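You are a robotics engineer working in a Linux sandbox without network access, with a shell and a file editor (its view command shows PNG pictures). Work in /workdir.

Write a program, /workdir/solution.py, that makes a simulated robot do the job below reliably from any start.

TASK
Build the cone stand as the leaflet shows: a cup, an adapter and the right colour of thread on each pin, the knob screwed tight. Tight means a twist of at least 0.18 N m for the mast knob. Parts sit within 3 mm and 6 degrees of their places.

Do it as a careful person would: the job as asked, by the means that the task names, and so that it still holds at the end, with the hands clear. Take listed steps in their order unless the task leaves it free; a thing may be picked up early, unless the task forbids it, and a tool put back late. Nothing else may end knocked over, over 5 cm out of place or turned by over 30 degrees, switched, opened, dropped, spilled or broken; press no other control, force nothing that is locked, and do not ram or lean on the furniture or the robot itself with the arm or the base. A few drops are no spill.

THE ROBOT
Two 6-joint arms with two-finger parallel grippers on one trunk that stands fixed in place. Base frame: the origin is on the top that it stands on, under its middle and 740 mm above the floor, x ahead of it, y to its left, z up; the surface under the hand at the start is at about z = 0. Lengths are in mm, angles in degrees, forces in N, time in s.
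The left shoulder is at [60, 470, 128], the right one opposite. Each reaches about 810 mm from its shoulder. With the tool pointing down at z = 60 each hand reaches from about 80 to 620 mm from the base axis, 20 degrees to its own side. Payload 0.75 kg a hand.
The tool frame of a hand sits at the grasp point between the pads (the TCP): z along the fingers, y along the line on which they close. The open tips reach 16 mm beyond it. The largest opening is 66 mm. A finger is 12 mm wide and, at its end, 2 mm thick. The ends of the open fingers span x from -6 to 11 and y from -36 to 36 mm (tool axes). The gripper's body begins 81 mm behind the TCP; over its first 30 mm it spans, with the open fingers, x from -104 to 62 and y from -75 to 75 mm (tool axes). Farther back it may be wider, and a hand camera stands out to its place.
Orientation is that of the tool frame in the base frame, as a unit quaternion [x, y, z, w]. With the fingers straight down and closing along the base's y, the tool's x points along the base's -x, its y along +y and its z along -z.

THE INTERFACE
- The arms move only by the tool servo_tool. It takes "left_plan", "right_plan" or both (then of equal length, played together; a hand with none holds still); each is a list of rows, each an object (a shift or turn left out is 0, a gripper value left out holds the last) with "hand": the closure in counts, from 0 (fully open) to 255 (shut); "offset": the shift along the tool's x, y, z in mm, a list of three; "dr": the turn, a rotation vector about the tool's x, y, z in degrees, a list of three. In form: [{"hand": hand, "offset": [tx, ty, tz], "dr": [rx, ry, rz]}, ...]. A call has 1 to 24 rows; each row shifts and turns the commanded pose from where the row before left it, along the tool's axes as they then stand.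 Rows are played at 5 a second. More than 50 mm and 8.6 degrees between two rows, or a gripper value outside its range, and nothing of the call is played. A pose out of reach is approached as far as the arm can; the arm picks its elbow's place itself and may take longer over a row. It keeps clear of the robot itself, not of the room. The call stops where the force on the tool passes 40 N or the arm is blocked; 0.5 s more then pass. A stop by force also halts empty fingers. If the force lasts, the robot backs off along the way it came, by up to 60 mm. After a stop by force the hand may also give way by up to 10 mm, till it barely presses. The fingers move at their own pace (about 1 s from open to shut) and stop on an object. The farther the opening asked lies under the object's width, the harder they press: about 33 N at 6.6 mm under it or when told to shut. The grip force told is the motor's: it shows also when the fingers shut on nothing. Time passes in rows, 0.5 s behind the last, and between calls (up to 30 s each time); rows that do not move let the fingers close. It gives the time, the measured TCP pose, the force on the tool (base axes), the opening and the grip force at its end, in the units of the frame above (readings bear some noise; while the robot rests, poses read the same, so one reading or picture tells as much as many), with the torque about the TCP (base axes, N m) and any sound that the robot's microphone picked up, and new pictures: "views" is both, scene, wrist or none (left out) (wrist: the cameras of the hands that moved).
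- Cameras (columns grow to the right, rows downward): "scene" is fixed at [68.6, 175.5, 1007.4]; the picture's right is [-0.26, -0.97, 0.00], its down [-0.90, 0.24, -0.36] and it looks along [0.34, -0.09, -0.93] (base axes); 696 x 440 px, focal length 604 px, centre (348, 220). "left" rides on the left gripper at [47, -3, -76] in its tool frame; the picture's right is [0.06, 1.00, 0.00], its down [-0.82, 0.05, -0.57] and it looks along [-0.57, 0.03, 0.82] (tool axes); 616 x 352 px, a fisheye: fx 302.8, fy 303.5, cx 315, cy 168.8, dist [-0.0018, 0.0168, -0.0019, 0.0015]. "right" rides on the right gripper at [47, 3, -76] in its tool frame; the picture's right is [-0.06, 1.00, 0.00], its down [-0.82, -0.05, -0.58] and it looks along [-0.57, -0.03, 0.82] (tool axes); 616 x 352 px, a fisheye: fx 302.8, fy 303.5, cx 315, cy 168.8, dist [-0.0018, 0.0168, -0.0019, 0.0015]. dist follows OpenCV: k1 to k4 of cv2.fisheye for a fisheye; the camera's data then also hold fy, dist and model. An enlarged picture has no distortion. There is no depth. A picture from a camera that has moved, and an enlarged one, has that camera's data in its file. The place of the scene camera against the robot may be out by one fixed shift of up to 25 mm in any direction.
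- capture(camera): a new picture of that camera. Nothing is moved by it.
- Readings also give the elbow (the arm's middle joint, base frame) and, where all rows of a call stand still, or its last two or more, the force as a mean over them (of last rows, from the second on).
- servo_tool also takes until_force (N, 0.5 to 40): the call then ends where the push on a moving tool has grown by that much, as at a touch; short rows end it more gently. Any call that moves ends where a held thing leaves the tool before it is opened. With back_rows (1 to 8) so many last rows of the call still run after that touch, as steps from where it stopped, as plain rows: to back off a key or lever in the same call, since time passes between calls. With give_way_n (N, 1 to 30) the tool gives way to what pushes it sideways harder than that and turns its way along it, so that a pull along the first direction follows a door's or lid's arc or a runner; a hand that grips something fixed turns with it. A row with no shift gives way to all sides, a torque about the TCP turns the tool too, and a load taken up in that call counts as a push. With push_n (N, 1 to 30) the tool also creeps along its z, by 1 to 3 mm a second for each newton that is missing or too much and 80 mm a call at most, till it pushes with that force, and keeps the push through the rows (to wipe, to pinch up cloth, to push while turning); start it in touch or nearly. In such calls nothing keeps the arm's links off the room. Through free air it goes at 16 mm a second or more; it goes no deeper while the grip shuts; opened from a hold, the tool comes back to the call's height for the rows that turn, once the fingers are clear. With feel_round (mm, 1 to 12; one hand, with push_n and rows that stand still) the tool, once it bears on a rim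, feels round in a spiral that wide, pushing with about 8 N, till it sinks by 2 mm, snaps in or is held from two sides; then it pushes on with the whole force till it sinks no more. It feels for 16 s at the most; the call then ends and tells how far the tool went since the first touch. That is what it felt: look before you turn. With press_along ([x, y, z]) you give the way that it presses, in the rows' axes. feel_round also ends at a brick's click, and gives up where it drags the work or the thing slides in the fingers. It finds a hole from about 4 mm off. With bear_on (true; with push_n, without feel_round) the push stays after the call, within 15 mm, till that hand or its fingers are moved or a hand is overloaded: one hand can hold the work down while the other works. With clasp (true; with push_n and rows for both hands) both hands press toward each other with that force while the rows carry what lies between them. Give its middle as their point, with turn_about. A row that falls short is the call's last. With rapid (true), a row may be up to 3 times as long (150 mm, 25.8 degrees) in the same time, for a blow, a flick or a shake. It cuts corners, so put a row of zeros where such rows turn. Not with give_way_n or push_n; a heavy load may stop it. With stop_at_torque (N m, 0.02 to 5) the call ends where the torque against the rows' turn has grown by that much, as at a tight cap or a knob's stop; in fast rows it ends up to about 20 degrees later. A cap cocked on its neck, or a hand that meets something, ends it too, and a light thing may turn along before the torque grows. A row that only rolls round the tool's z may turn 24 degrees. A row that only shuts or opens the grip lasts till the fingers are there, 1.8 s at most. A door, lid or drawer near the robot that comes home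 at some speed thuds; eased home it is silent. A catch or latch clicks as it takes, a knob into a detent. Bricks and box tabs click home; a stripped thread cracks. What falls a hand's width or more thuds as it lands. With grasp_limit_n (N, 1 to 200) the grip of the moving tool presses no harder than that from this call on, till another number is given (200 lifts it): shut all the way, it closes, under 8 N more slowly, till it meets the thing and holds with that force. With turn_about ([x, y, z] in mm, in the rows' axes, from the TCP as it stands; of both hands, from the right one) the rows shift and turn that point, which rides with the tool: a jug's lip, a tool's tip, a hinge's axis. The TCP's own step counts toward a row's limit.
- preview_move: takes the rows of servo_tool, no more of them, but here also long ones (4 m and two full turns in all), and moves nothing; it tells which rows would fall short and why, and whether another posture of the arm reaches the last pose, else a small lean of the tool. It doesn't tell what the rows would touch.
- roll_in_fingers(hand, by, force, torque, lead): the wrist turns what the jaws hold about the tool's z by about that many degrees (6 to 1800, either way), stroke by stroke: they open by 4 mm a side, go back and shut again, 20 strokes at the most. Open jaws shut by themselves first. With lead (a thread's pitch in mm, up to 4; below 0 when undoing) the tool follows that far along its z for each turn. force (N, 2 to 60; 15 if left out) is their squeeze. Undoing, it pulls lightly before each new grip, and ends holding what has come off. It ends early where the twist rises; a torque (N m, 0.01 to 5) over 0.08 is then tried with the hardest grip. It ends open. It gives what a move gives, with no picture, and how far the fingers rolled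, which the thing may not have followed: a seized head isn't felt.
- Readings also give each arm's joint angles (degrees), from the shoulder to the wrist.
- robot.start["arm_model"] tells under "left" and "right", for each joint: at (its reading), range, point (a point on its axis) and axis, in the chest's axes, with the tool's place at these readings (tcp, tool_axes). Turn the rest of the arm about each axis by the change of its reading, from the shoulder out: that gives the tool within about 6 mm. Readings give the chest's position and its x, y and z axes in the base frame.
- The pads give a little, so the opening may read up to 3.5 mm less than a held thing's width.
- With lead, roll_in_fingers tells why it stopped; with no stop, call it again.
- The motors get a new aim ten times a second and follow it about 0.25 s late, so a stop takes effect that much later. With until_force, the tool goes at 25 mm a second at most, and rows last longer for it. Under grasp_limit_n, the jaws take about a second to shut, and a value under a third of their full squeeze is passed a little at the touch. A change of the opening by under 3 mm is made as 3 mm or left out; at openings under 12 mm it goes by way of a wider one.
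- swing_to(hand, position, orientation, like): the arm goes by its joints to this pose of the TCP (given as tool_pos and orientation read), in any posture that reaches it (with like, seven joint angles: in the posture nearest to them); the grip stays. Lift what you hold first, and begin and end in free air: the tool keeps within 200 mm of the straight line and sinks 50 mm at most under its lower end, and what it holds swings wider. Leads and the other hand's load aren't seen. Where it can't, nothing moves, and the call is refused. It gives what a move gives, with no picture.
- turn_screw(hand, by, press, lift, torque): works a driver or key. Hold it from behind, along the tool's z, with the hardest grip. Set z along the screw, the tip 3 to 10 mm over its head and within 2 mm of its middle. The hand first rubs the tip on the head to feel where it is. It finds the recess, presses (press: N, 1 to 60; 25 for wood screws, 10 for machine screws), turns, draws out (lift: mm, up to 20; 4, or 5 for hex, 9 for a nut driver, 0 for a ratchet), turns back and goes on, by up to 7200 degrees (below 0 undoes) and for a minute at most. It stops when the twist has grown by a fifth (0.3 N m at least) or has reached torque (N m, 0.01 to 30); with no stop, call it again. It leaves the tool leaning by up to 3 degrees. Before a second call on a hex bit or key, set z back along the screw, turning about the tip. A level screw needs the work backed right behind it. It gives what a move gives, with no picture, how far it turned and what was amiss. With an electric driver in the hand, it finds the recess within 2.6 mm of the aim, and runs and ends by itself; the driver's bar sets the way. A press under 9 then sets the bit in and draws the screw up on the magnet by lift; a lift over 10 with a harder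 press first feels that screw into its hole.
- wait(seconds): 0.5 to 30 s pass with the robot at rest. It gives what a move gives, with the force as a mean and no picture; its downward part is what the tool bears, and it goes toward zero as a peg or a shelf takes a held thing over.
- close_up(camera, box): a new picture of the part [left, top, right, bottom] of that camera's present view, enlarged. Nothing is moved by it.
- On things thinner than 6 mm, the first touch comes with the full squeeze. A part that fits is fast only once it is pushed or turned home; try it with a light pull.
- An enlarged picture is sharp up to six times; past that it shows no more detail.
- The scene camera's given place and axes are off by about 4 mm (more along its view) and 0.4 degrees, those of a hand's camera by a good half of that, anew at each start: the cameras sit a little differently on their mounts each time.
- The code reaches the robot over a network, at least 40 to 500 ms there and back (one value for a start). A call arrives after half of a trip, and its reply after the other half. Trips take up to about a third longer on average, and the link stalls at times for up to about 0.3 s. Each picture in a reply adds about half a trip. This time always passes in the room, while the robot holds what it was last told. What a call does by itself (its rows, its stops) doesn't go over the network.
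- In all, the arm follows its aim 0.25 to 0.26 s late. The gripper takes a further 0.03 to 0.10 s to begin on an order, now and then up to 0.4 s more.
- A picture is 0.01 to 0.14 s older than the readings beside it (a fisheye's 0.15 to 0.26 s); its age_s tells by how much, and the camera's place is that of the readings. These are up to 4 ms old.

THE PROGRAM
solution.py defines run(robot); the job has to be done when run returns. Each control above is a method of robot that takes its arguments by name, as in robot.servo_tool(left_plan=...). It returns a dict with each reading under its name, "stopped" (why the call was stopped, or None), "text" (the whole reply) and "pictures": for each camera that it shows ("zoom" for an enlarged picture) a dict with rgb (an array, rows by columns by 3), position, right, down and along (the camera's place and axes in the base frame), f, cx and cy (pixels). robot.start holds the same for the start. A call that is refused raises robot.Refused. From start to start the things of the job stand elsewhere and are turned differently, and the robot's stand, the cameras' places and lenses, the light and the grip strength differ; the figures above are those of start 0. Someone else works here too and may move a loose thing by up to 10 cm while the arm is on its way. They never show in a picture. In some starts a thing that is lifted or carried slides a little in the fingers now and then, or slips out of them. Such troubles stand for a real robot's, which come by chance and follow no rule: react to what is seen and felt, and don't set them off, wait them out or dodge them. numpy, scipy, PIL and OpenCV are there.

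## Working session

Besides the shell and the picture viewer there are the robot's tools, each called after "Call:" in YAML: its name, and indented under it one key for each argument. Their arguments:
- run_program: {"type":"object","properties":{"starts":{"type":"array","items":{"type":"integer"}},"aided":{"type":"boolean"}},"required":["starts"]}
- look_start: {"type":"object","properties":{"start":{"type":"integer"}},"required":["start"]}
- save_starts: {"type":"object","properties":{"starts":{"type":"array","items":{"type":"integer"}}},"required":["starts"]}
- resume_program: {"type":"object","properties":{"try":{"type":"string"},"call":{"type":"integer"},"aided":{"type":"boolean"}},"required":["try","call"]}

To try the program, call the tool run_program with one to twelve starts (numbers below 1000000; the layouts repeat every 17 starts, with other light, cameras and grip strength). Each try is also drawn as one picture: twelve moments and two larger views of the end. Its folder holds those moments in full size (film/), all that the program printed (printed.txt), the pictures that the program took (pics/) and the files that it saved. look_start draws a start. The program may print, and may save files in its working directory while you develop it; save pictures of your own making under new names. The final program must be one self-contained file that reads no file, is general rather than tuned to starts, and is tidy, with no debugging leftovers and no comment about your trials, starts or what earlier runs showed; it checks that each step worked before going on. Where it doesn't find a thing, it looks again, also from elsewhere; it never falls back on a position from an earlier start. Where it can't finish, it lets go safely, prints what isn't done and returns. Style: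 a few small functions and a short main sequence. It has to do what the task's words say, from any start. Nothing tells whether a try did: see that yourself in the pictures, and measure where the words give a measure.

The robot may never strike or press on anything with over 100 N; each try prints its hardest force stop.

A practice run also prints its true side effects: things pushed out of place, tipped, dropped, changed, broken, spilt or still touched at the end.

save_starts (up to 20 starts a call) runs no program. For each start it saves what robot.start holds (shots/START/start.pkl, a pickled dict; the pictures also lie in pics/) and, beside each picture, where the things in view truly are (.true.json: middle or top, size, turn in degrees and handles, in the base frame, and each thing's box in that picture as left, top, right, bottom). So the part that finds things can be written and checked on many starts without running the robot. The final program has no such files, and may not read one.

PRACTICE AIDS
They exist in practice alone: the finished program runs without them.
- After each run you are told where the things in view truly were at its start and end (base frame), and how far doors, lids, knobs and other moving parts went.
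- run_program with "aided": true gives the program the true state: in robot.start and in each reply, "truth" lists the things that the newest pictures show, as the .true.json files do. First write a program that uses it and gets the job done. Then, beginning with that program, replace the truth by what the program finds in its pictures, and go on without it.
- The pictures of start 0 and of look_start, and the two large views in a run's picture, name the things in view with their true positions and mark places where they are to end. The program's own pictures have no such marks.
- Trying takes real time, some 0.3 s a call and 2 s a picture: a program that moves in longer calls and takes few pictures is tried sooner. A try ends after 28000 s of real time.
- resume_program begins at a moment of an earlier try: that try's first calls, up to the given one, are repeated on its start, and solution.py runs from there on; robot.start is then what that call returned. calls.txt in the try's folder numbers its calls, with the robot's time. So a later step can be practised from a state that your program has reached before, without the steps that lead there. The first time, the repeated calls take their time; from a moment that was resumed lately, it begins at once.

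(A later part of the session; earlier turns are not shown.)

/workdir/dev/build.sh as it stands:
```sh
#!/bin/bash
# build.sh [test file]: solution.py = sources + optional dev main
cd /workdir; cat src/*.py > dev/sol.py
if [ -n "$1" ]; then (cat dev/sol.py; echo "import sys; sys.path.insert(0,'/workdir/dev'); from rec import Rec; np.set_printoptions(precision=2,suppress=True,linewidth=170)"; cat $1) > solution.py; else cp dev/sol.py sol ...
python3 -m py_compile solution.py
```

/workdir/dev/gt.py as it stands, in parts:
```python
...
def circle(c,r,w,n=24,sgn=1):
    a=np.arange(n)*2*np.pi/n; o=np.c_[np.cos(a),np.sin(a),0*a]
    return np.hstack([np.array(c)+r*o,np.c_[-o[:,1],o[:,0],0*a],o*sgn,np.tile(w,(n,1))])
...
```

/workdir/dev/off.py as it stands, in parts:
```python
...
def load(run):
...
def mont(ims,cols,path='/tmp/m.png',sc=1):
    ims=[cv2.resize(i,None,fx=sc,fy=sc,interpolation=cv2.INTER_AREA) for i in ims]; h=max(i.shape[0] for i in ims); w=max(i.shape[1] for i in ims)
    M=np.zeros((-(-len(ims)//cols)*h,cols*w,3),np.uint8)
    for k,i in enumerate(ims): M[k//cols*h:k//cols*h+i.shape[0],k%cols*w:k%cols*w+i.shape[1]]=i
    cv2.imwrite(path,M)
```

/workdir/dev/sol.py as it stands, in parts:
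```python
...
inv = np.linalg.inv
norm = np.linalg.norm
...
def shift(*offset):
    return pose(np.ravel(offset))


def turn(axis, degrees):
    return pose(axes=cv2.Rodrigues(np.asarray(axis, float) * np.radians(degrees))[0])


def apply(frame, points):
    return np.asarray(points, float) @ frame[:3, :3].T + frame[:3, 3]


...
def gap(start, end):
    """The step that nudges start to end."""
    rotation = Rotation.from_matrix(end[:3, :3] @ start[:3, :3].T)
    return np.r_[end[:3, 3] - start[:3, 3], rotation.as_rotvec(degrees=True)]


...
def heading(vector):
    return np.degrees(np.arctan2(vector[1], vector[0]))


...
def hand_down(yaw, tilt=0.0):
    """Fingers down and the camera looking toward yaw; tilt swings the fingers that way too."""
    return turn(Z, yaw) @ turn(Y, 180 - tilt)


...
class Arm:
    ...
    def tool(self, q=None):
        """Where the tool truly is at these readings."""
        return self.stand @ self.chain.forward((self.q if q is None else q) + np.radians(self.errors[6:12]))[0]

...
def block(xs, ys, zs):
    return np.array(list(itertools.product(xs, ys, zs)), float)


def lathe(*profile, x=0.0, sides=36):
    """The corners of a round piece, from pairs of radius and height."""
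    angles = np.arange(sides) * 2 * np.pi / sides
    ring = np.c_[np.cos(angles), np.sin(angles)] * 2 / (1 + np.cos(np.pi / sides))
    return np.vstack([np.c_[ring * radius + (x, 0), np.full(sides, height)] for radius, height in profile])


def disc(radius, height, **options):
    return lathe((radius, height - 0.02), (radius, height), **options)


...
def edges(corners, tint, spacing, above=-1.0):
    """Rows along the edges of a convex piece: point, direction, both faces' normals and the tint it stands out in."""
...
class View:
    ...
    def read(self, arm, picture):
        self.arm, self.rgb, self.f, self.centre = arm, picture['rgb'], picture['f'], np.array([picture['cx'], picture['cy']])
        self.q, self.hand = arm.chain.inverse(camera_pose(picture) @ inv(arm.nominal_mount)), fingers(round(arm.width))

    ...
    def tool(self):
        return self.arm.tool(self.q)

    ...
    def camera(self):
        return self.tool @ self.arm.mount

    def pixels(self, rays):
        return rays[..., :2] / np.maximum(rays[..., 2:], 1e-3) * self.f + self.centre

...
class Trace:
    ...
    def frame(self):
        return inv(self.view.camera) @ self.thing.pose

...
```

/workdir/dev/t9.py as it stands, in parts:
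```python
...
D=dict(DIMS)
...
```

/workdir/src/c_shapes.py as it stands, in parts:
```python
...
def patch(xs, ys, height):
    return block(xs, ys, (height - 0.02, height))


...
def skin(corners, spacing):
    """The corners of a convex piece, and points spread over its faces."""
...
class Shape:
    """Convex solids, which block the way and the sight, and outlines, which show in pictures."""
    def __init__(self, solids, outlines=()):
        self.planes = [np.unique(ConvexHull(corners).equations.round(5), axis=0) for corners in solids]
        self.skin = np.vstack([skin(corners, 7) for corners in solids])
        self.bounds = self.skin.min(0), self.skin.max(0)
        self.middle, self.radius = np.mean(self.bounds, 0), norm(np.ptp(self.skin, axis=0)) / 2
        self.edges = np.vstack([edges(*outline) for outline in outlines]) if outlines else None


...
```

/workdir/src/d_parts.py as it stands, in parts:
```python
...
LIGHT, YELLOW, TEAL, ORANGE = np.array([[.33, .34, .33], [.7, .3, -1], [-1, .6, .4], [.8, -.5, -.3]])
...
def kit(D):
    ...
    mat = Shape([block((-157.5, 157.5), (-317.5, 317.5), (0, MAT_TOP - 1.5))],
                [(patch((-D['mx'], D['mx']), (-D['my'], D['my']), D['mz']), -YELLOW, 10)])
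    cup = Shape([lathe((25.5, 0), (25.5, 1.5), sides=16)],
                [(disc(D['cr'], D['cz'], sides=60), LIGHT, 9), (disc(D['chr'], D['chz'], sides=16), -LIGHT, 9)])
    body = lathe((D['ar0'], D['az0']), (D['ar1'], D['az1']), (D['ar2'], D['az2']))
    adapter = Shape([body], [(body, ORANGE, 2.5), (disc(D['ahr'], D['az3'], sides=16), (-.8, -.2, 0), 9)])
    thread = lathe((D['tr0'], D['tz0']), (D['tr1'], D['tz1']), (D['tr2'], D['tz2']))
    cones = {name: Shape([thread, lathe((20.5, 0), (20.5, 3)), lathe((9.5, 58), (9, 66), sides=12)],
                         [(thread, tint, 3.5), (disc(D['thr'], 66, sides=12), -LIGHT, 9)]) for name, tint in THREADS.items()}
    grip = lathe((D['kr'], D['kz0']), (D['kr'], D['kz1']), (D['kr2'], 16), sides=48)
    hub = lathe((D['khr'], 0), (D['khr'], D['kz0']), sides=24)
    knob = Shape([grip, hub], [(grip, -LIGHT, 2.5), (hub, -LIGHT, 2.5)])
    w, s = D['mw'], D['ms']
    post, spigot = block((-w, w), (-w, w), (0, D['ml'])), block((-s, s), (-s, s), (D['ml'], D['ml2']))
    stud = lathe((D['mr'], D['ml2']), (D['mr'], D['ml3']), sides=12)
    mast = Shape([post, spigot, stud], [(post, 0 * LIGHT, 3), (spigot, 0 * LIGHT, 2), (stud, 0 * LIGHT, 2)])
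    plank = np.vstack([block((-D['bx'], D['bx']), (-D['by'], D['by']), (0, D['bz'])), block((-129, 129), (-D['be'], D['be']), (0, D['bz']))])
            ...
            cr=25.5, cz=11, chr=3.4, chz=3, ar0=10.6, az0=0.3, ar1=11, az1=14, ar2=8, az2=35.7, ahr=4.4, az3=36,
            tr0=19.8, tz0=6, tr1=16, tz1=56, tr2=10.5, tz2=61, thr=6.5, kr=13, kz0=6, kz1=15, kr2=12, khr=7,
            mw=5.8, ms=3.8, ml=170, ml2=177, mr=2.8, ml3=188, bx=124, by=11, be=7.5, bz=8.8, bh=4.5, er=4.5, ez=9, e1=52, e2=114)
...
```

```bash
cd /workdir/dev; cat > t11.py <<'E'
from off import *
from scipy.optimize import least_squares
CC=pickle.load(open('/tmp/cams.pkl','rb'))
for run,C in list(zip(('009_start0','009_start14','009_start12'),CC))[::2]:
    arms,_=load(run); A=arms['left']; ch=A.chain; A.errors=pickle.load(open(f'/tmp/cal_{run}.pkl','rb'))[0]
    C=[c for c in C if c[1]=='left']; Q=np.array([c[2] for c in C]); ways=np.zeros((len(C),6))
    for i in range(1,len(C)): d=Q[i]-Q[i-1]; ways[i]=np.where(abs(d)>.005,np.sign(d),ways[i-1])
    for i,c in enumerate(C):
        if c[4]>520: continue
        def f(dq):
            cam=A.tool(Q[i]+np.radians(dq))@A.mount; g=gap(cam,c[3]); g[:3]=apply(c[3],[0,0,200])-apply(cam,[0,0,200]); return np.r_[g/[.15,.15,.2,.05,.05,.03],dq/[.05,.05,.05,.3,.3,.3]]
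        r=least_squares(f,np.zeros(6)); print('%3d'%c[0],' '.join('%5.2f'%x for x in r.x),'|',''.join('-0+'[int(w)+1] for w in ways[i]),'|',' '.join('%4d'%x for x in np.degrees(Q[i])),'| %.2f %.2f | %.1f'%(*ch.load(Q[i])[3:5],norm(r.fun)))
E
python3 t11.py
```

```text
  5 -0.05 -0.01 -0.01 -0.02  0.03 -0.03 | 000000 |   44   16   54   -3  117  -16 | 0.04 -0.14 | 1.5
  7  0.03 -0.02 -0.02 -0.04  0.12  0.01 | --++-+ |   22    6   75    4  116   13 | -0.07 -0.29 | 1.2
  9 -0.01 -0.02 -0.03 -0.09  0.12 -0.05 | ++-+-+ |   42   24   53   11  113   46 | -0.15 -0.16 | 1.5
 11 -0.06  0.02  0.02  0.04 -0.06 -0.09 | --+--- |   37    8   90    8   75  -54 | -0.12 0.09 | 1.9
 13 -0.02  0.05 -0.01 -0.03  0.09  0.07 | +++-+- |   38    8   93  -10   78  -89 | 0.15 -0.01 | 1.7
 16  0.11  0.03  0.08 -0.12 -0.06  0.22 | +-+--+ |   60    3  102  -15   72   85 | 0.22 0.02 | 4.2
 19  0.02  0.05 -0.05 -0.12  0.16  0.10 | -+-++- |   44    9   87    0   77 -165 | 0.01 0.07 | 3.1
 21 -0.03  0.01 -0.03 -0.01  0.16  0.02 | ++--++ |   59   24   62   -8   97  -61 | 0.13 -0.07 | 2.4
 24  0.02  0.02  0.04 -0.05 -0.02  0.11 | --++-+ |   29    5   94    0   80   89 | -0.00 0.00 | 1.5
 27 -0.04  0.12  0.02  0.05  0.04 -0.02 | --+++- |   18   -1  104    3   81 -141 | -0.05 -0.06 | 3.5
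 29 -0.05  0.04 -0.00  0.00  0.09 -0.02 | ++---+ |   41   13   88    0   78  -43 | -0.00 0.00 | 1.8
 31 -0.06  0.05 -0.01  0.03  0.07 -0.02 | --+--- |   33    6  101    0   71  -57 | -0.00 0.01 | 2.5
 33 -0.02  0.03 -0.03 -0.01  0.13  0.04 | ++--++ |   49   28   68    0   82  -40 | 0.00 0.00 | 2.3
 36  0.01  0.07  0.08 -0.11 -0.03  0.22 | +-+--+ |   56   -2  117  -20   46   48 | 0.20 0.24 | 3.1
 41 -0.03  0.09  0.15 -0.15 -0.06  0.14 | --+--+ |   41  -18  133  -13   41   29 | 0.12 0.32 | 4.9
 50 -0.02  0.02  0.01  0.09  0.00 -0.04 | -+-+++ |   16   15   96    4   82   15 | -0.06 -0.22 | 0.9
 53 -0.02  0.14  0.04  0.20 -0.11 -0.23 | --++-- |   -5   -3  125   29   54  -92 | -0.30 -0.01 | 4.3
 56 -0.06  0.05  0.03  0.04 -0.05 -0.04 | ++--++ |   19    0  113    4   80   17 | -0.07 -0.22 | 2.3
 59  0.02  0.15  0.10  0.17 -0.04 -0.28 | --++-- |  -14  -19  142   35   59 -103 | -0.37 -0.10 | 5.3
 62  0.02  0.00 -0.00 -0.13  0.48 -0.01 | ++--++ |   61   26   76    5   85   30 | -0.08 -0.13 | 1.9
 67 -0.02  0.04  0.05 -0.10 -0.01  0.06 | ----++ |   47    1  112    2   75   16 | -0.04 -0.14 | 1.7
 71  0.07  0.06  0.13 -0.24  0.07  0.31 | ++--++ |   79   -2  115  -21   65   88 | 0.27 0.01 | 5.1
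 74  0.00  0.03 -0.00 -0.05  0.02  0.04 | -+-++- |   31   23   78    6   69  -40 | -0.09 0.12 | 1.0
 77 -0.01  0.05  0.00  0.06  0.05 -0.03 | --++-- |   19   16   91    8   66  -53 | -0.11 0.09 | 1.4
  5  0.10 -0.04  0.03 -0.17  0.06  0.05 | 000000 |   28   11   69    7  118   21 | -0.10 -0.28 | 3.5
  7  0.08 -0.01 -0.01 -0.07 -0.02  0.12 | ++-+++ |   47   36   32   12  121   52 | -0.15 -0.13 | 2.0
  9 -0.01  0.05  0.02 -0.07 -0.02 -0.09 | --+--- |   42   14   81    7   77  -48 | -0.11 0.10 | 1.4
 11 -0.00  0.07 -0.02 -0.13  0.32 -0.06 | +++-+- |   43   14   84  -10   81  -84 | 0.15 -0.02 | 3.3
 14  0.00  0.00  0.13 -0.15 -0.19 -0.03 | +-+--+ |   64   11   91  -15   75   88 | 0.22 0.01 | 5.0
 17  0.08  0.09 -0.02 -0.19  0.12  0.05 | -+-++- |   48   16   77   -1   80 -160 | 0.03 0.07 | 4.3
 19 -0.08 -0.03 -0.06  0.03  0.14 -0.03 | ++--++ |   62   36   41   -8  106  -59 | 0.13 -0.08 | 4.7
 22  0.13  0.01  0.09 -0.22 -0.13  0.06 | --++-+ |   35    9   88    0   81   96 | 0.00 0.00 | 5.1
 25  0.13  0.11  0.01 -0.22 -0.11  0.25 | --++-- |   26    1  100    3   81 -134 | -0.05 -0.05 | 4.9
 27 -0.02  0.03  0.03 -0.03  0.06 -0.10 | ++--++ |   46   19   78    0   81  -38 | 0.00 -0.01 | 1.2
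 29 -0.01  0.07  0.02 -0.00 -0.33 -0.10 | --+--- |   39   11   94    0   74  -50 | 0.00 -0.00 | 2.0
 31 -0.04  0.07 -0.00  0.04 -0.04 -0.07 | ++--++ |   53   37   51    0   90  -36 | 0.00 -0.00 | 3.1
 34 -0.06  0.01  0.15  0.02 -0.24 -0.17 | +-+--+ |   61    5  108  -21   49   53 | 0.23 0.22 | 5.7
 39  0.00  0.05  0.05  0.15  0.03 -0.16 | --+--+ |   49  -11  127  -17   43   40 | 0.17 0.28 | 1.7
 48  0.09 -0.07  0.05 -0.17  0.06  0.04 | -+-+++ |   22   18   92    5   83   21 | -0.08 -0.21 | 4.3
 51  0.13  0.10  0.10 -0.12 -0.08 -0.08 | --++-- |    4   -3  125   29   51  -83 | -0.29 0.04 | 4.6
 54  0.07 -0.06  0.13 -0.16  0.06  0.03 | ++--++ |   27    2  109    6   81   25 | -0.09 -0.21 | 5.8
 57  0.15  0.15  0.19 -0.13 -0.16 -0.13 | --++-- |   -1  -21  143   36   53  -92 | -0.35 -0.01 | 7.3
 60  0.02 -0.04  0.03 -0.03  0.12 -0.00 | ++--++ |   63   35   60    5   92   33 | -0.09 -0.13 | 2.7
 65 -0.01 -0.03  0.15 -0.12  0.05 -0.06 | ----++ |   52    8  103    3   77   21 | -0.06 -0.14 | 5.9
 69 -0.04  0.04  0.19 -0.12 -0.14  0.04 | ++--++ |   81    6  103  -21   68   88 | 0.28 0.00 | 6.3
 72  0.01  0.04 -0.03  0.02  0.04 -0.10 | -+-++- |   36   29   69    5   72  -34 | -0.08 0.13 | 2.7
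 75  0.05  0.06 -0.01 -0.05  0.07 -0.09 | --++-- |   26   19   85    7   67  -46 | -0.10 0.10 | 2.5
```

```bash
cd /workdir/dev; python3 - <<'E'
s=open('../src/d_parts.py').read()
s=s.replace("disc(D['thr'], 66,","disc(D['thr'], D['thz'],").replace("thr=6.5,","thr=6.7, thz=67.5,")
open('../src/d_parts.py','w').write(s)
E
./build.sh; python3 t9.py 1 009_start0 009_start14 009_start12 | sed -n 2p | tr ' ' '\n' | grep -E '^t' | tr '\n' ' '
cat > /tmp/a.py <<'E'
import sys; sys.path.insert(0,'/workdir/dev')
from off import *
run='009_start0'; arms,V=load(run); arms['left'].errors,arms['right'].errors,bp,mp=pickle.load(open(f'/tmp/cal_{run}.pkl','rb'))
M=shift(mp[:3,3])@turn(Z,heading(mp[:3,0])+180); print(M[:3,3])
ims=[]
def wire(im,v,P,c):
    P=apply(inv(v.camera)@M,P); h=ConvexHull(P)
    for r in edges(P,LIGHT,6)[:,0]:
        if r[2]>20: cv2.circle(im,tuple(int(x) for x in v.pixels(r).clip(-999,1999)),1,c,-1)
for n in (5,7,9,11,24,27,78,84):
    v=[v for v in V if v.n==n][0]; im=v.rgb[...,::-1].copy()
    wire(im,v,np.vstack([block((168,170),(-180,180),[0]),block((268,270),(-180,180),[250])]),(255,0,255))
    wire(im,v,block((-150,170),(335,500),(0,70)),(255,255,0)); wire(im,v,apply(inv(M),lathe((50,0),(50,50),sides=12)),(0,255,0))
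    ims.append(im)
mont(ims,4,sc=.72)
v=[v for v in V if v.n==61][0]; cv2.imwrite('/tmp/m2.png',cv2.resize(v.rgb[270:400,160:330,::-1],None,fx=4,fy=4,interpolation=cv2.INTER_CUBIC)); print(v.f/norm(v.camera[:3,3]-[273,62,24]))
E
python3 /tmp/a.py
```

```text
tr0=20.04(0.01) tz0=6.97(0.05) tr1=16.08(0.01) tz1=59.38(0.05) tr2=10.57(1.00) tz2=60.92(1.00) thr=7.20(0.01) thz=67.64(0.05) [379.4  155.17  -0.01]Traceback (most recent call last):
  File "/tmp/a.py", line 13, in <module>
    wire(im,v,block((-150,170),(335,500),(0,70)),(255,255,0)); wire(im,v,apply(inv(M),lathe((50,0),(50,50),sides=12)),(0,255,0))
                                                               ~~~~^^^^^^^^^^^^^^^^^^^^^^^^^^^^^^^^^^^^^^^^^^^^^^^^^^^^^^^^^^^^^
  File "/tmp/a.py", line 8, in wire
    for r in edges(P,LIGHT,6)[:,0]:
             ~~~~~~~~~~~~~~~~^^^^^
IndexError: too many indices for array: array is 1-dimensional, but 2 were indexed
```

View /tmp/m.png

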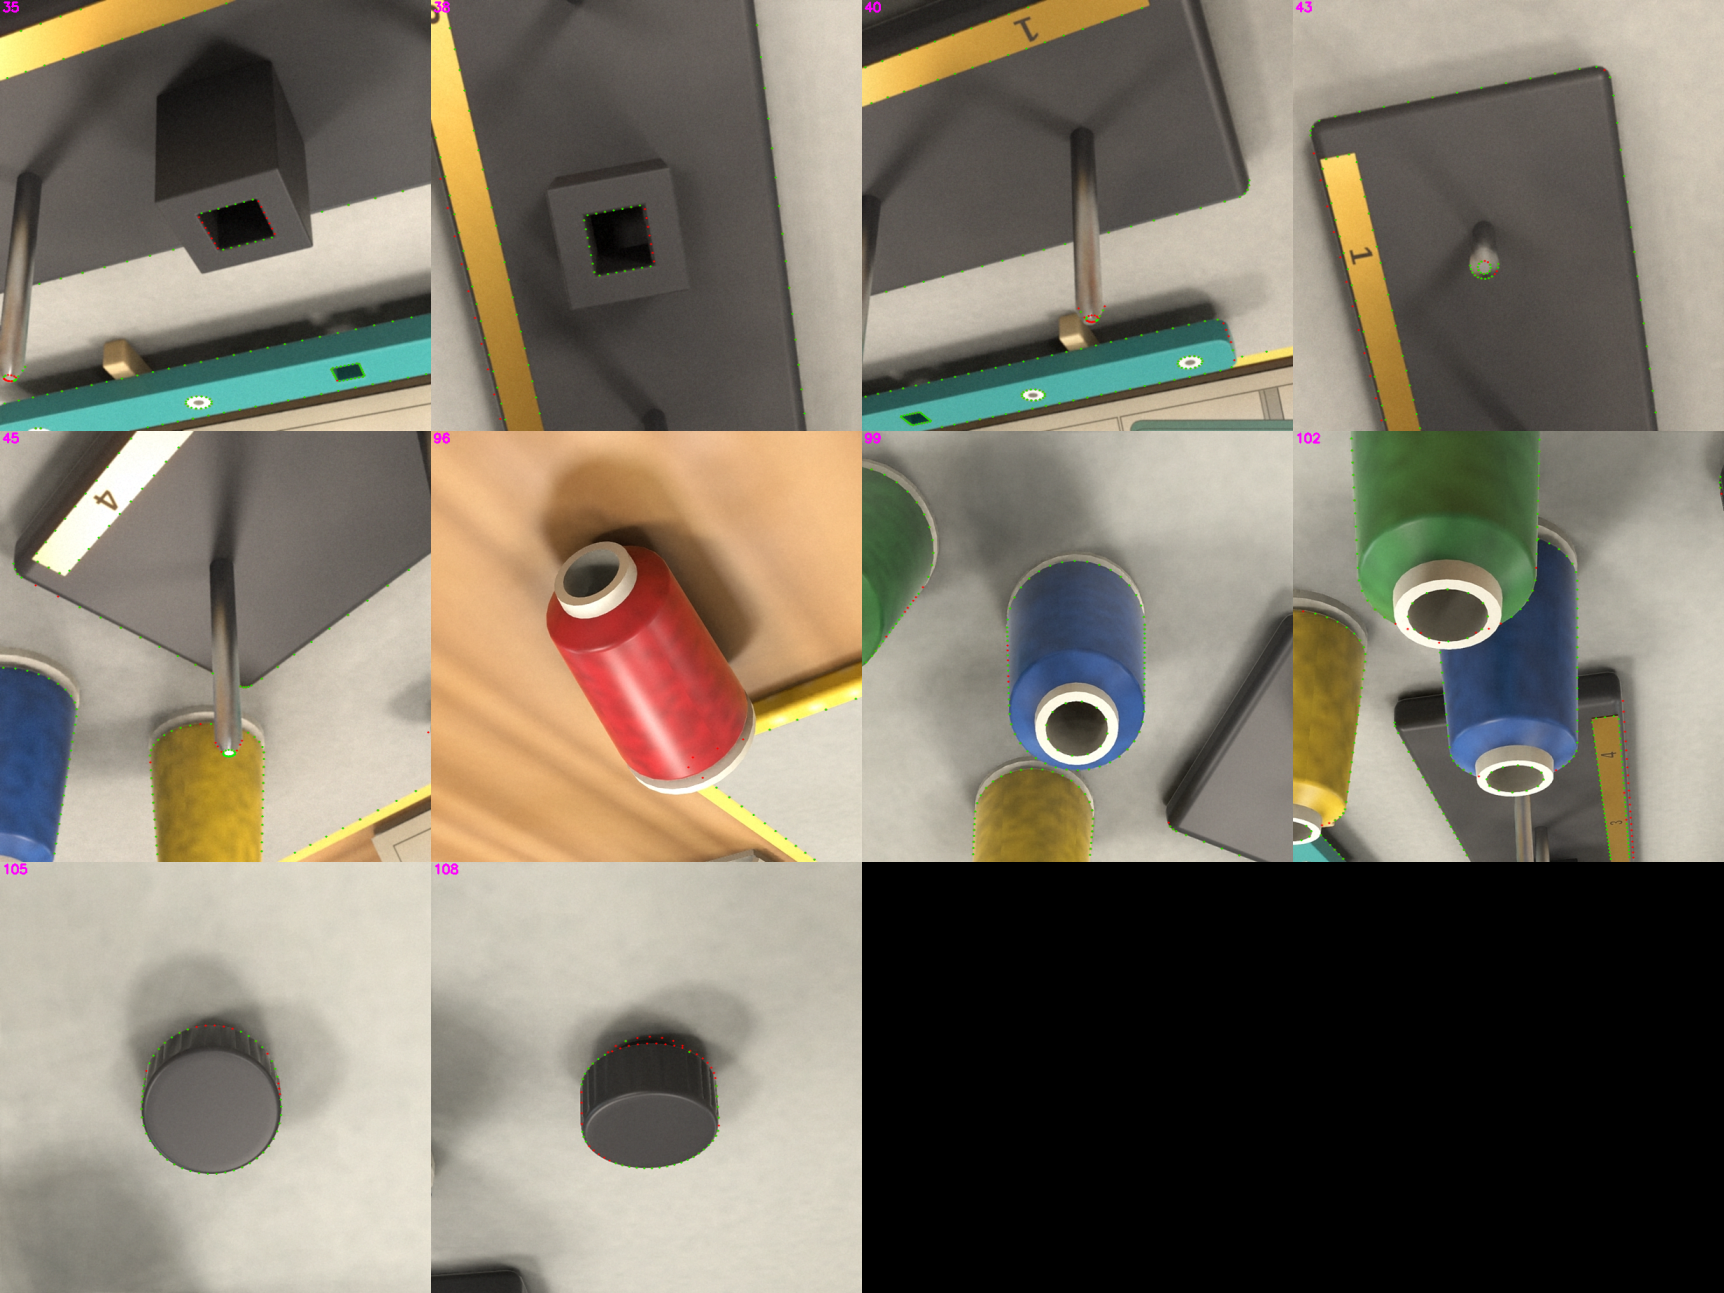

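View /tmp/m2.png

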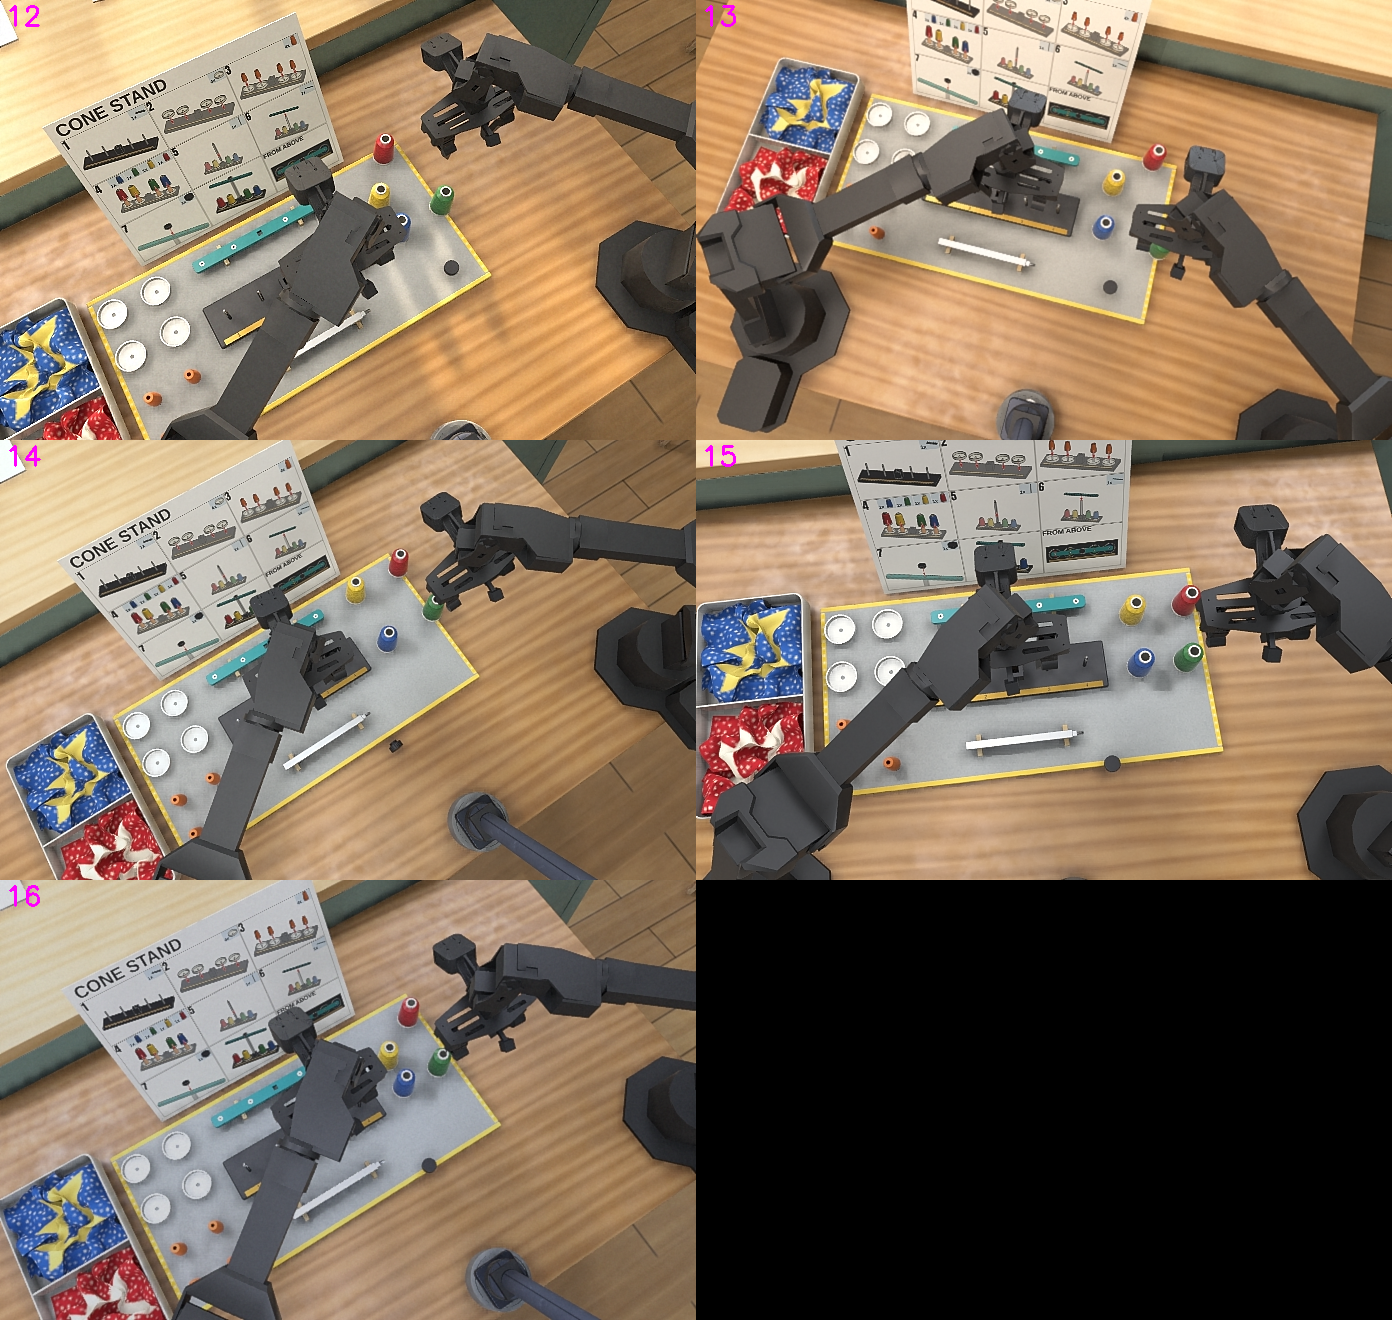

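```bash
cd /workdir/dev; sed -i 's/edges(P,LIGHT,6)/edges(P,LIGHT,6,-1e9)/' /tmp/a.py; python3 /tmp/a.py && python3 -c "
import cv2,numpy as np
a=cv2.imread('/tmp/m.png'); b=cv2.imread('/tmp/m2.png'); b=cv2.resize(b,(580,443)); c=np.zeros((443,a.shape[1],3),np.uint8); c[:,:580]=b; cv2.imwrite('/tmp/m.png',np.vstack([a,c]))"
```

```text
[379.4  155.17  -0.01]Traceback (most recent call last):
  File "/tmp/a.py", line 11, in <module>
    v=[v for v in V if v.n==n][0]; im=v.rgb[...,::-1].copy()
      ~~~~~~~~~~~~~~~~~~~~~~~~^^^
IndexError: list index out of range
```

View /tmp/m.png

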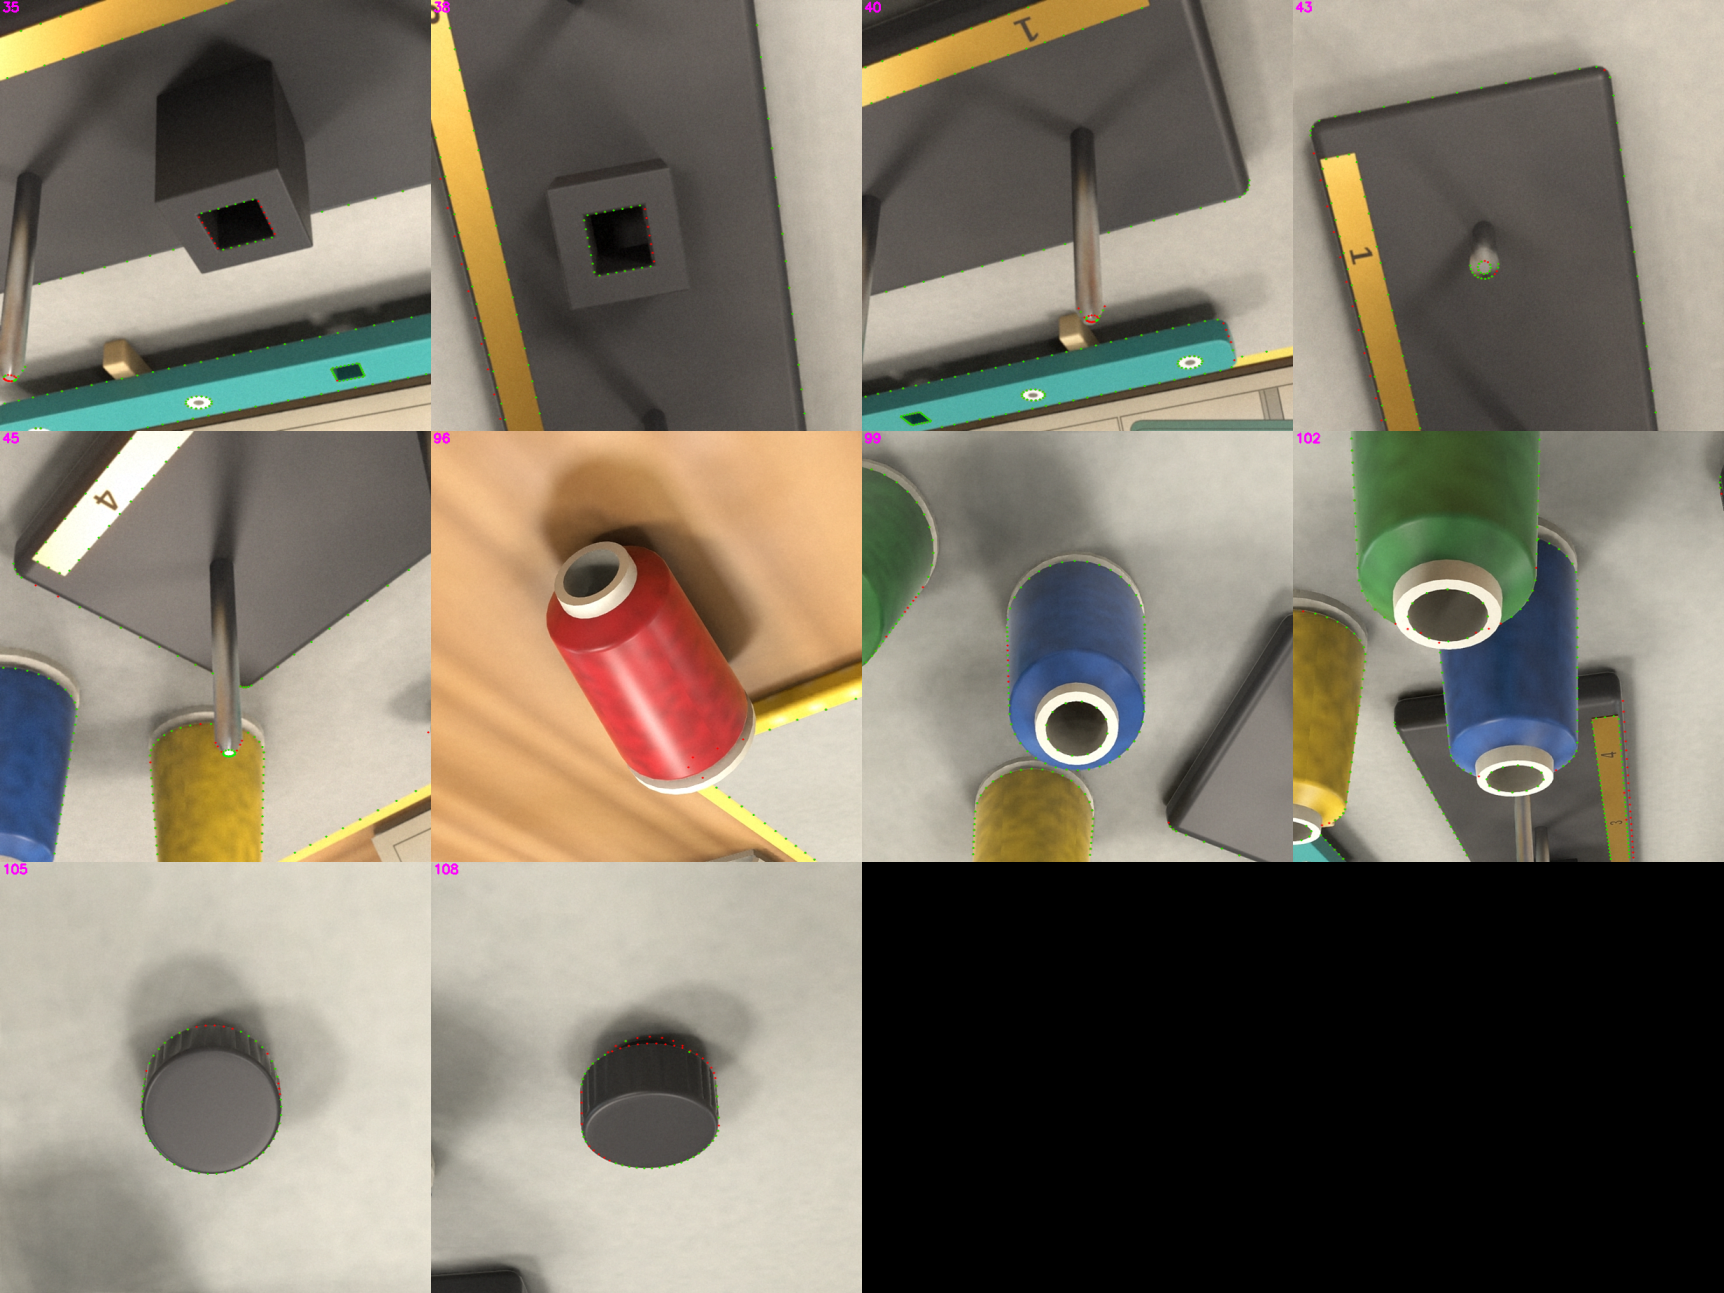

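```bash
cd /workdir/dev; sed -i 's/v=\[v for v in V if v.n==n\]\[0\]; im/v=[v for v in V if v.n>=n][0]; im/; s/(5,7,9,11,24,27,78,84)/(5,7,9,24,79,84)/; s/mont(ims,4,sc=.72)/ims.append(cv2.resize([v for v in V if v.n==61][0].rgb[250:420,160:330,::-1],(616,616),interpolation=cv2.INTER_CUBIC)); mont(ims,4,sc=.66)/' /tmp/a.py; python3 /tmp/a.py
```

```text
[379.4  155.17  -0.01]
8.558415624315845
```

View /tmp/m.png

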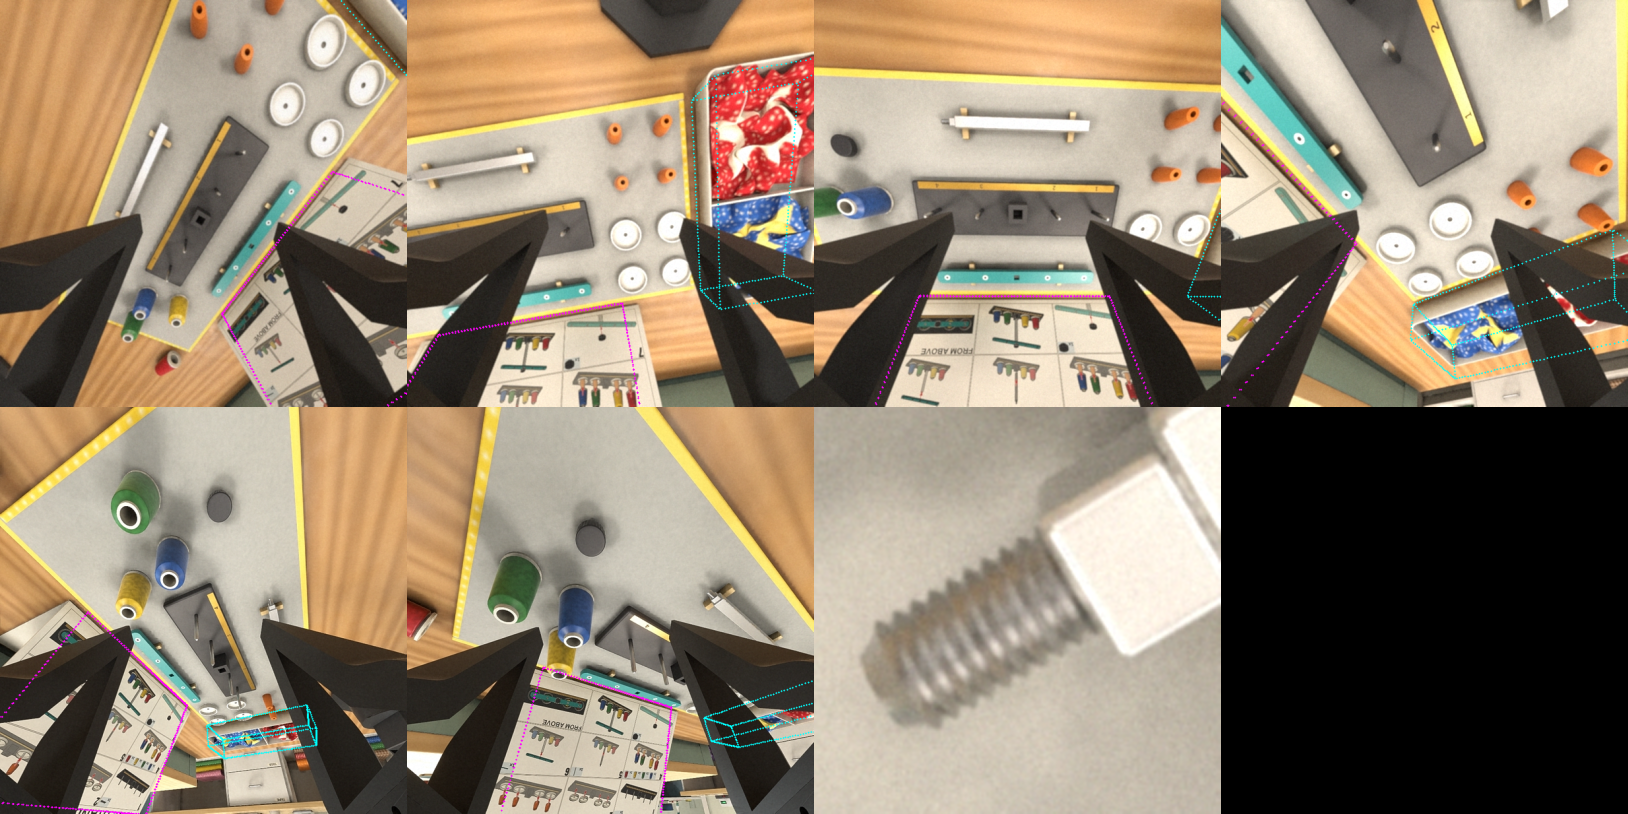

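```bash
cd /workdir; cp src/d_parts.py dev/d_parts_dims.py; cat > src/d_parts.py <<'E'

# ---------------------------------------------------------------- the kit

# Tints: mixes of red, green and blue in which a piece is brighter than what lies round it. ANY is brighter or darker.
LIGHT, ANY, YELLOW, TEAL, ORANGE = np.array([[.33, .34, .33], [0, 0, 0], [.7, .3, -1], [-1, .6, .4], [.8, -.6, -.2]])
PINS = (-114, -52, 52, 114)  # pins 1 to 4 along the base's x; its numbered strip lies toward -y
MAT_TOP, PLATE_TOP, SOCKET_TOP, PIN_TOP, CUP_FLOOR, SHOULDER, STUD_TOP, BAR_TOP = 8, 13, 43, 68, 3, 169.5, 188, 9
UPRIGHT, ON_ITS_SIDE = np.eye(4), turn(Y, 90)


class Kind(Shape):
    """A part of the kit, with how it shows from above, how it can rest and how it is held."""

    def __init__(self, name, solids, outlines, tint, footprint, rests=(UPRIGHT,), yaws=(0,), **holding):
        super().__init__(solids, outlines)
        self.name, self.tint, self.footprint = name, np.array(tint), footprint
        self.rests = [turn(Z, yaw) @ rest for rest in rests for yaw in (yaws if rest is not UPRIGHT or not self.round else [0])]
        self.__dict__.update(holding)

    @property
    def round(self):
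        return self.footprint[0] == self.footprint[1]

    def resting(self, turned, place):
        """Its pose when it is turned like this and rests on the point."""
        middle = apply(turned, self.middle)
        return shift(place - np.r_[middle[:2], apply(turned, self.skin)[:, 2].min()]) @ turned

    def grasp(self, yaw, tilt):
        """The tool's pose on it, with the point at its grip height lying depth beyond the TCP."""
        return shift(Z * self.height) @ hand_down(yaw, tilt) @ shift(-Z * self.depth)


def base_kind():
    ball = lathe(*[(np.cos(a), np.sin(a)) for a in np.radians(np.arange(-80, 81, 20))], sides=12) * 4.4
    plate = (block((-145.6, 145.6), (-35.6, 35.6), (4.4, 8.6))[:, None] + ball).reshape(-1, 3)
    solids = [block((-148, 148), (-38.5, 38.5), (0, 12.6)), block((-12.5, 12.5), (-12.5, 12.5), (12, 42.6))]
    outlines = [(plate, -LIGHT, 7, 6), (patch((-140.1, 140.1), (-38, -28.9), PLATE_TOP), (.7, .3, 0), 4.5),
                (patch((-6.45, 6.45), (-6.45, 6.45), 42.7), -LIGHT, 2)]
    pins = [lathe((3, 12), (3, PIN_TOP), x=x, sides=8) for x in PINS]
    return Kind('base', solids + pins, outlines, -LIGHT, (300, 80), yaws=(0, 180))


def mat_kind():
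    border = patch((-312, 312), (-152.1, 152.1), 7.7)
    return Kind('mat', [block((-318, 318), (-158, 158), (0, MAT_TOP))], [(border, -YELLOW, 10)], (-.7, 0, 1), (630, 310))


def cup_kind():
    outlines = [(disc(25.5, 11.2, sides=60), LIGHT, 9), (disc(3.4, 3.2, sides=16), -LIGHT, 9)]
    return Kind('cup', [lathe((25.5, 0), (25.5, 11), sides=16)], outlines, LIGHT, (51, 51),
                height=6, depth=12, width=51, force=10, tilts=(0, 10, 18))


def adapter_kind():
    body = lathe((10.95, 0.3), (10.95, 12), (7.8, 35.7))
    return Kind('adapter', [body], [(body, ORANGE, 2.5), (disc(3.4, 36.2, sides=16), (-.8, -.2, 0), 9)], ORANGE, (22, 22),
                (UPRIGHT, ON_ITS_SIDE), range(0, 360, 45), height=10, depth=9, width=22, force=15, tilts=(0, 10, 20))


def cone_kind(colour, tint):
    thread = lathe((20, 7), (16.05, 59.3), (10.5, 63))
    solids = [thread, lathe((20.5, 0), (20.5, 4)), lathe((9.5, 60), (9.5, 67.4), sides=12)]
    return Kind(colour + ' cone', solids, [(thread, tint, 3.5), (disc(7.2, 67.6, sides=16), -LIGHT, 9)], tint, (40, 40),
                (UPRIGHT, turn(Y, 95)), range(0, 360, 45), height=40, depth=10, width=35, force=15, tilts=(0, 10, 20, 30))


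def mast_kind():
    pieces = [block((-5.8, 5.8), (-5.8, 5.8), (0, SHOULDER)), block((-3.8, 3.8), (-3.8, 3.8), (SHOULDER, 176.7)),
              lathe((2.8, 176.7), (2.8, 187.7), sides=12)]
    return Kind('mast', pieces, [(piece, ANY, spacing) for piece, spacing in zip(pieces, (3.5, 1.5, 1.5))], LIGHT, (176, 12),
                (ON_ITS_SIDE,), (0, 180), height=52, depth=8, width=12, force=30, tilts=(60,))


def bar_kind():
    plank = np.vstack([block((-124.5, 124.5), (-10.9, 10.9), (0, 8.8)), block((-129, 129), (-7.5, 7.5), (0, 8.8))])
    outlines = [(plank, TEAL, 6), (patch((-4.55, 4.55), (-4.55, 4.55), 8.8), -LIGHT, 1.5)]
    return Kind('bar', [plank], outlines + [(disc(4.5, BAR_TOP, x=x, sides=16), -TEAL, 9) for x in PINS], TEAL, (258, 22),
                height=4.5, depth=8, width=22, force=30, tilts=(0, 10, 20))


def knob_kind():
    pieces = [lathe((13.05, 4.6), (13.05, 14.5), (11.6, 16), sides=48), lathe((8.8, 0), (8.8, 4.6), sides=24)]
    return Kind('knob', pieces, [(piece, -LIGHT, 2.5) for piece in pieces], -LIGHT, (26, 26),
                (UPRIGHT, ON_ITS_SIDE), range(0, 360, 45), height=10, depth=10, width=26, force=20, tilts=(0,))


BASE, MAT, CUP, ADAPTER, MAST, BAR, KNOB = (
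    make() for make in (base_kind, mat_kind, cup_kind, adapter_kind, mast_kind, bar_kind, knob_kind))
CONES = [cone_kind('red', (.9, -.9, 0)), cone_kind('yellow', (.3, .6, -.9)),
         cone_kind('green', (-.7, 1, -.3)), cone_kind('blue', (-.7, -.2, .9))]
# What to keep clear of: the leaflet and the bins, in the mat's frame, and the camera's post, in the base frame.
FURNITURE = Shape([np.vstack([block((-213, 213), (170, 330), [0]), block((-213, 213), (262, 285), [290])]),
                   block((-520, -334), (-210, 165), (0, 75))])
POST = Shape([lathe((60, 0), (45, 60), sides=8), lathe((35, 0), (35, 700), sides=8)])
E
python3 - <<'E'
s=open('/workdir/src/c_shapes.py').read()
s=s.replace("""        self.skin = np.vstack([skin(corners, 7) for corners in solids])
""","""        self.skin = np.vstack([skin(corners, max(7, np.ptp(corners, axis=0).max() / 30)) for corners in solids])
""")
open('/workdir/src/c_shapes.py','w').write(s)
E
cat src/c_shapes.py | sed -n 48,95p
```

```text
    def __init__(self, solids, outlines=()):
        self.planes = [np.unique(ConvexHull(corners).equations.round(5), axis=0) for corners in solids]
        self.skin = np.vstack([skin(corners, max(7, np.ptp(corners, axis=0).max() / 30)) for corners in solids])
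        self.bounds = self.skin.min(0), self.skin.max(0)
        self.middle, self.radius = np.mean(self.bounds, 0), norm(np.ptp(self.skin, axis=0)) / 2
        self.edges = np.vstack([edges(*outline) for outline in outlines]) if outlines else None


class Thing:
    """A shape at a place."""

    def __init__(self, shape, place):
        self.shape, self.pose = shape, place

    @property
    def middle(self):
        return apply(self.pose, self.shape.middle)

    def distance(self, points, most=25.0):
        """About how far the nearest of the points is from the thing."""
        local = apply(inv(self.pose), points)
        low, high = self.shape.bounds
        local = local[((local > low - most) & (local < high + most)).all(1)]
        return min((local @ planes[:, :3].T + planes[:, 3]).max(1).min(initial=most) for planes in self.shape.planes)

    def hides(self, points, eye, margin):
        """Which of the points the thing, grown by the margin, hides from the eye."""
        points, eye = apply(inv(self.pose), points), apply(inv(self.pose), eye)
        near = norm(np.cross(unit(points - eye), self.shape.middle - eye), axis=1) < self.shape.radius + 3
        hidden = np.zeros(len(points), bool)
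        for planes in self.shape.planes if near.any() else ():
            height = points[near] @ planes[:, :3].T + planes[:, 3] - margin
            sinking = (points[near] - eye) @ planes[:, :3].T + 1e-9
            enters = np.where(sinking > 0, height / sinking, 0).max(1, initial=0)
            leaves = np.where(sinking < 0, height / sinking, 1).min(1, initial=1)
            hidden[near] |= enters < leaves
        return hidden


@functools.cache
def fingers(width):
    """The fingers in the tool frame, at a whole number of millimetres of opening."""
    finger = np.vstack([block((-6, 6), (0, 2), [16]), block((-28, 28), (1.5, 25), (-48, -58)), block((-24, 24), (2, 27), [-82])])
    return Shape([(finger + Y * width / 2) * (1, side, 1) for side in (-1, 1)])


PALM = Shape([block((-26, 26), (-77, 77), (-81, -113)), block((30, 64), (-14, 14), (-79, -113)),
```

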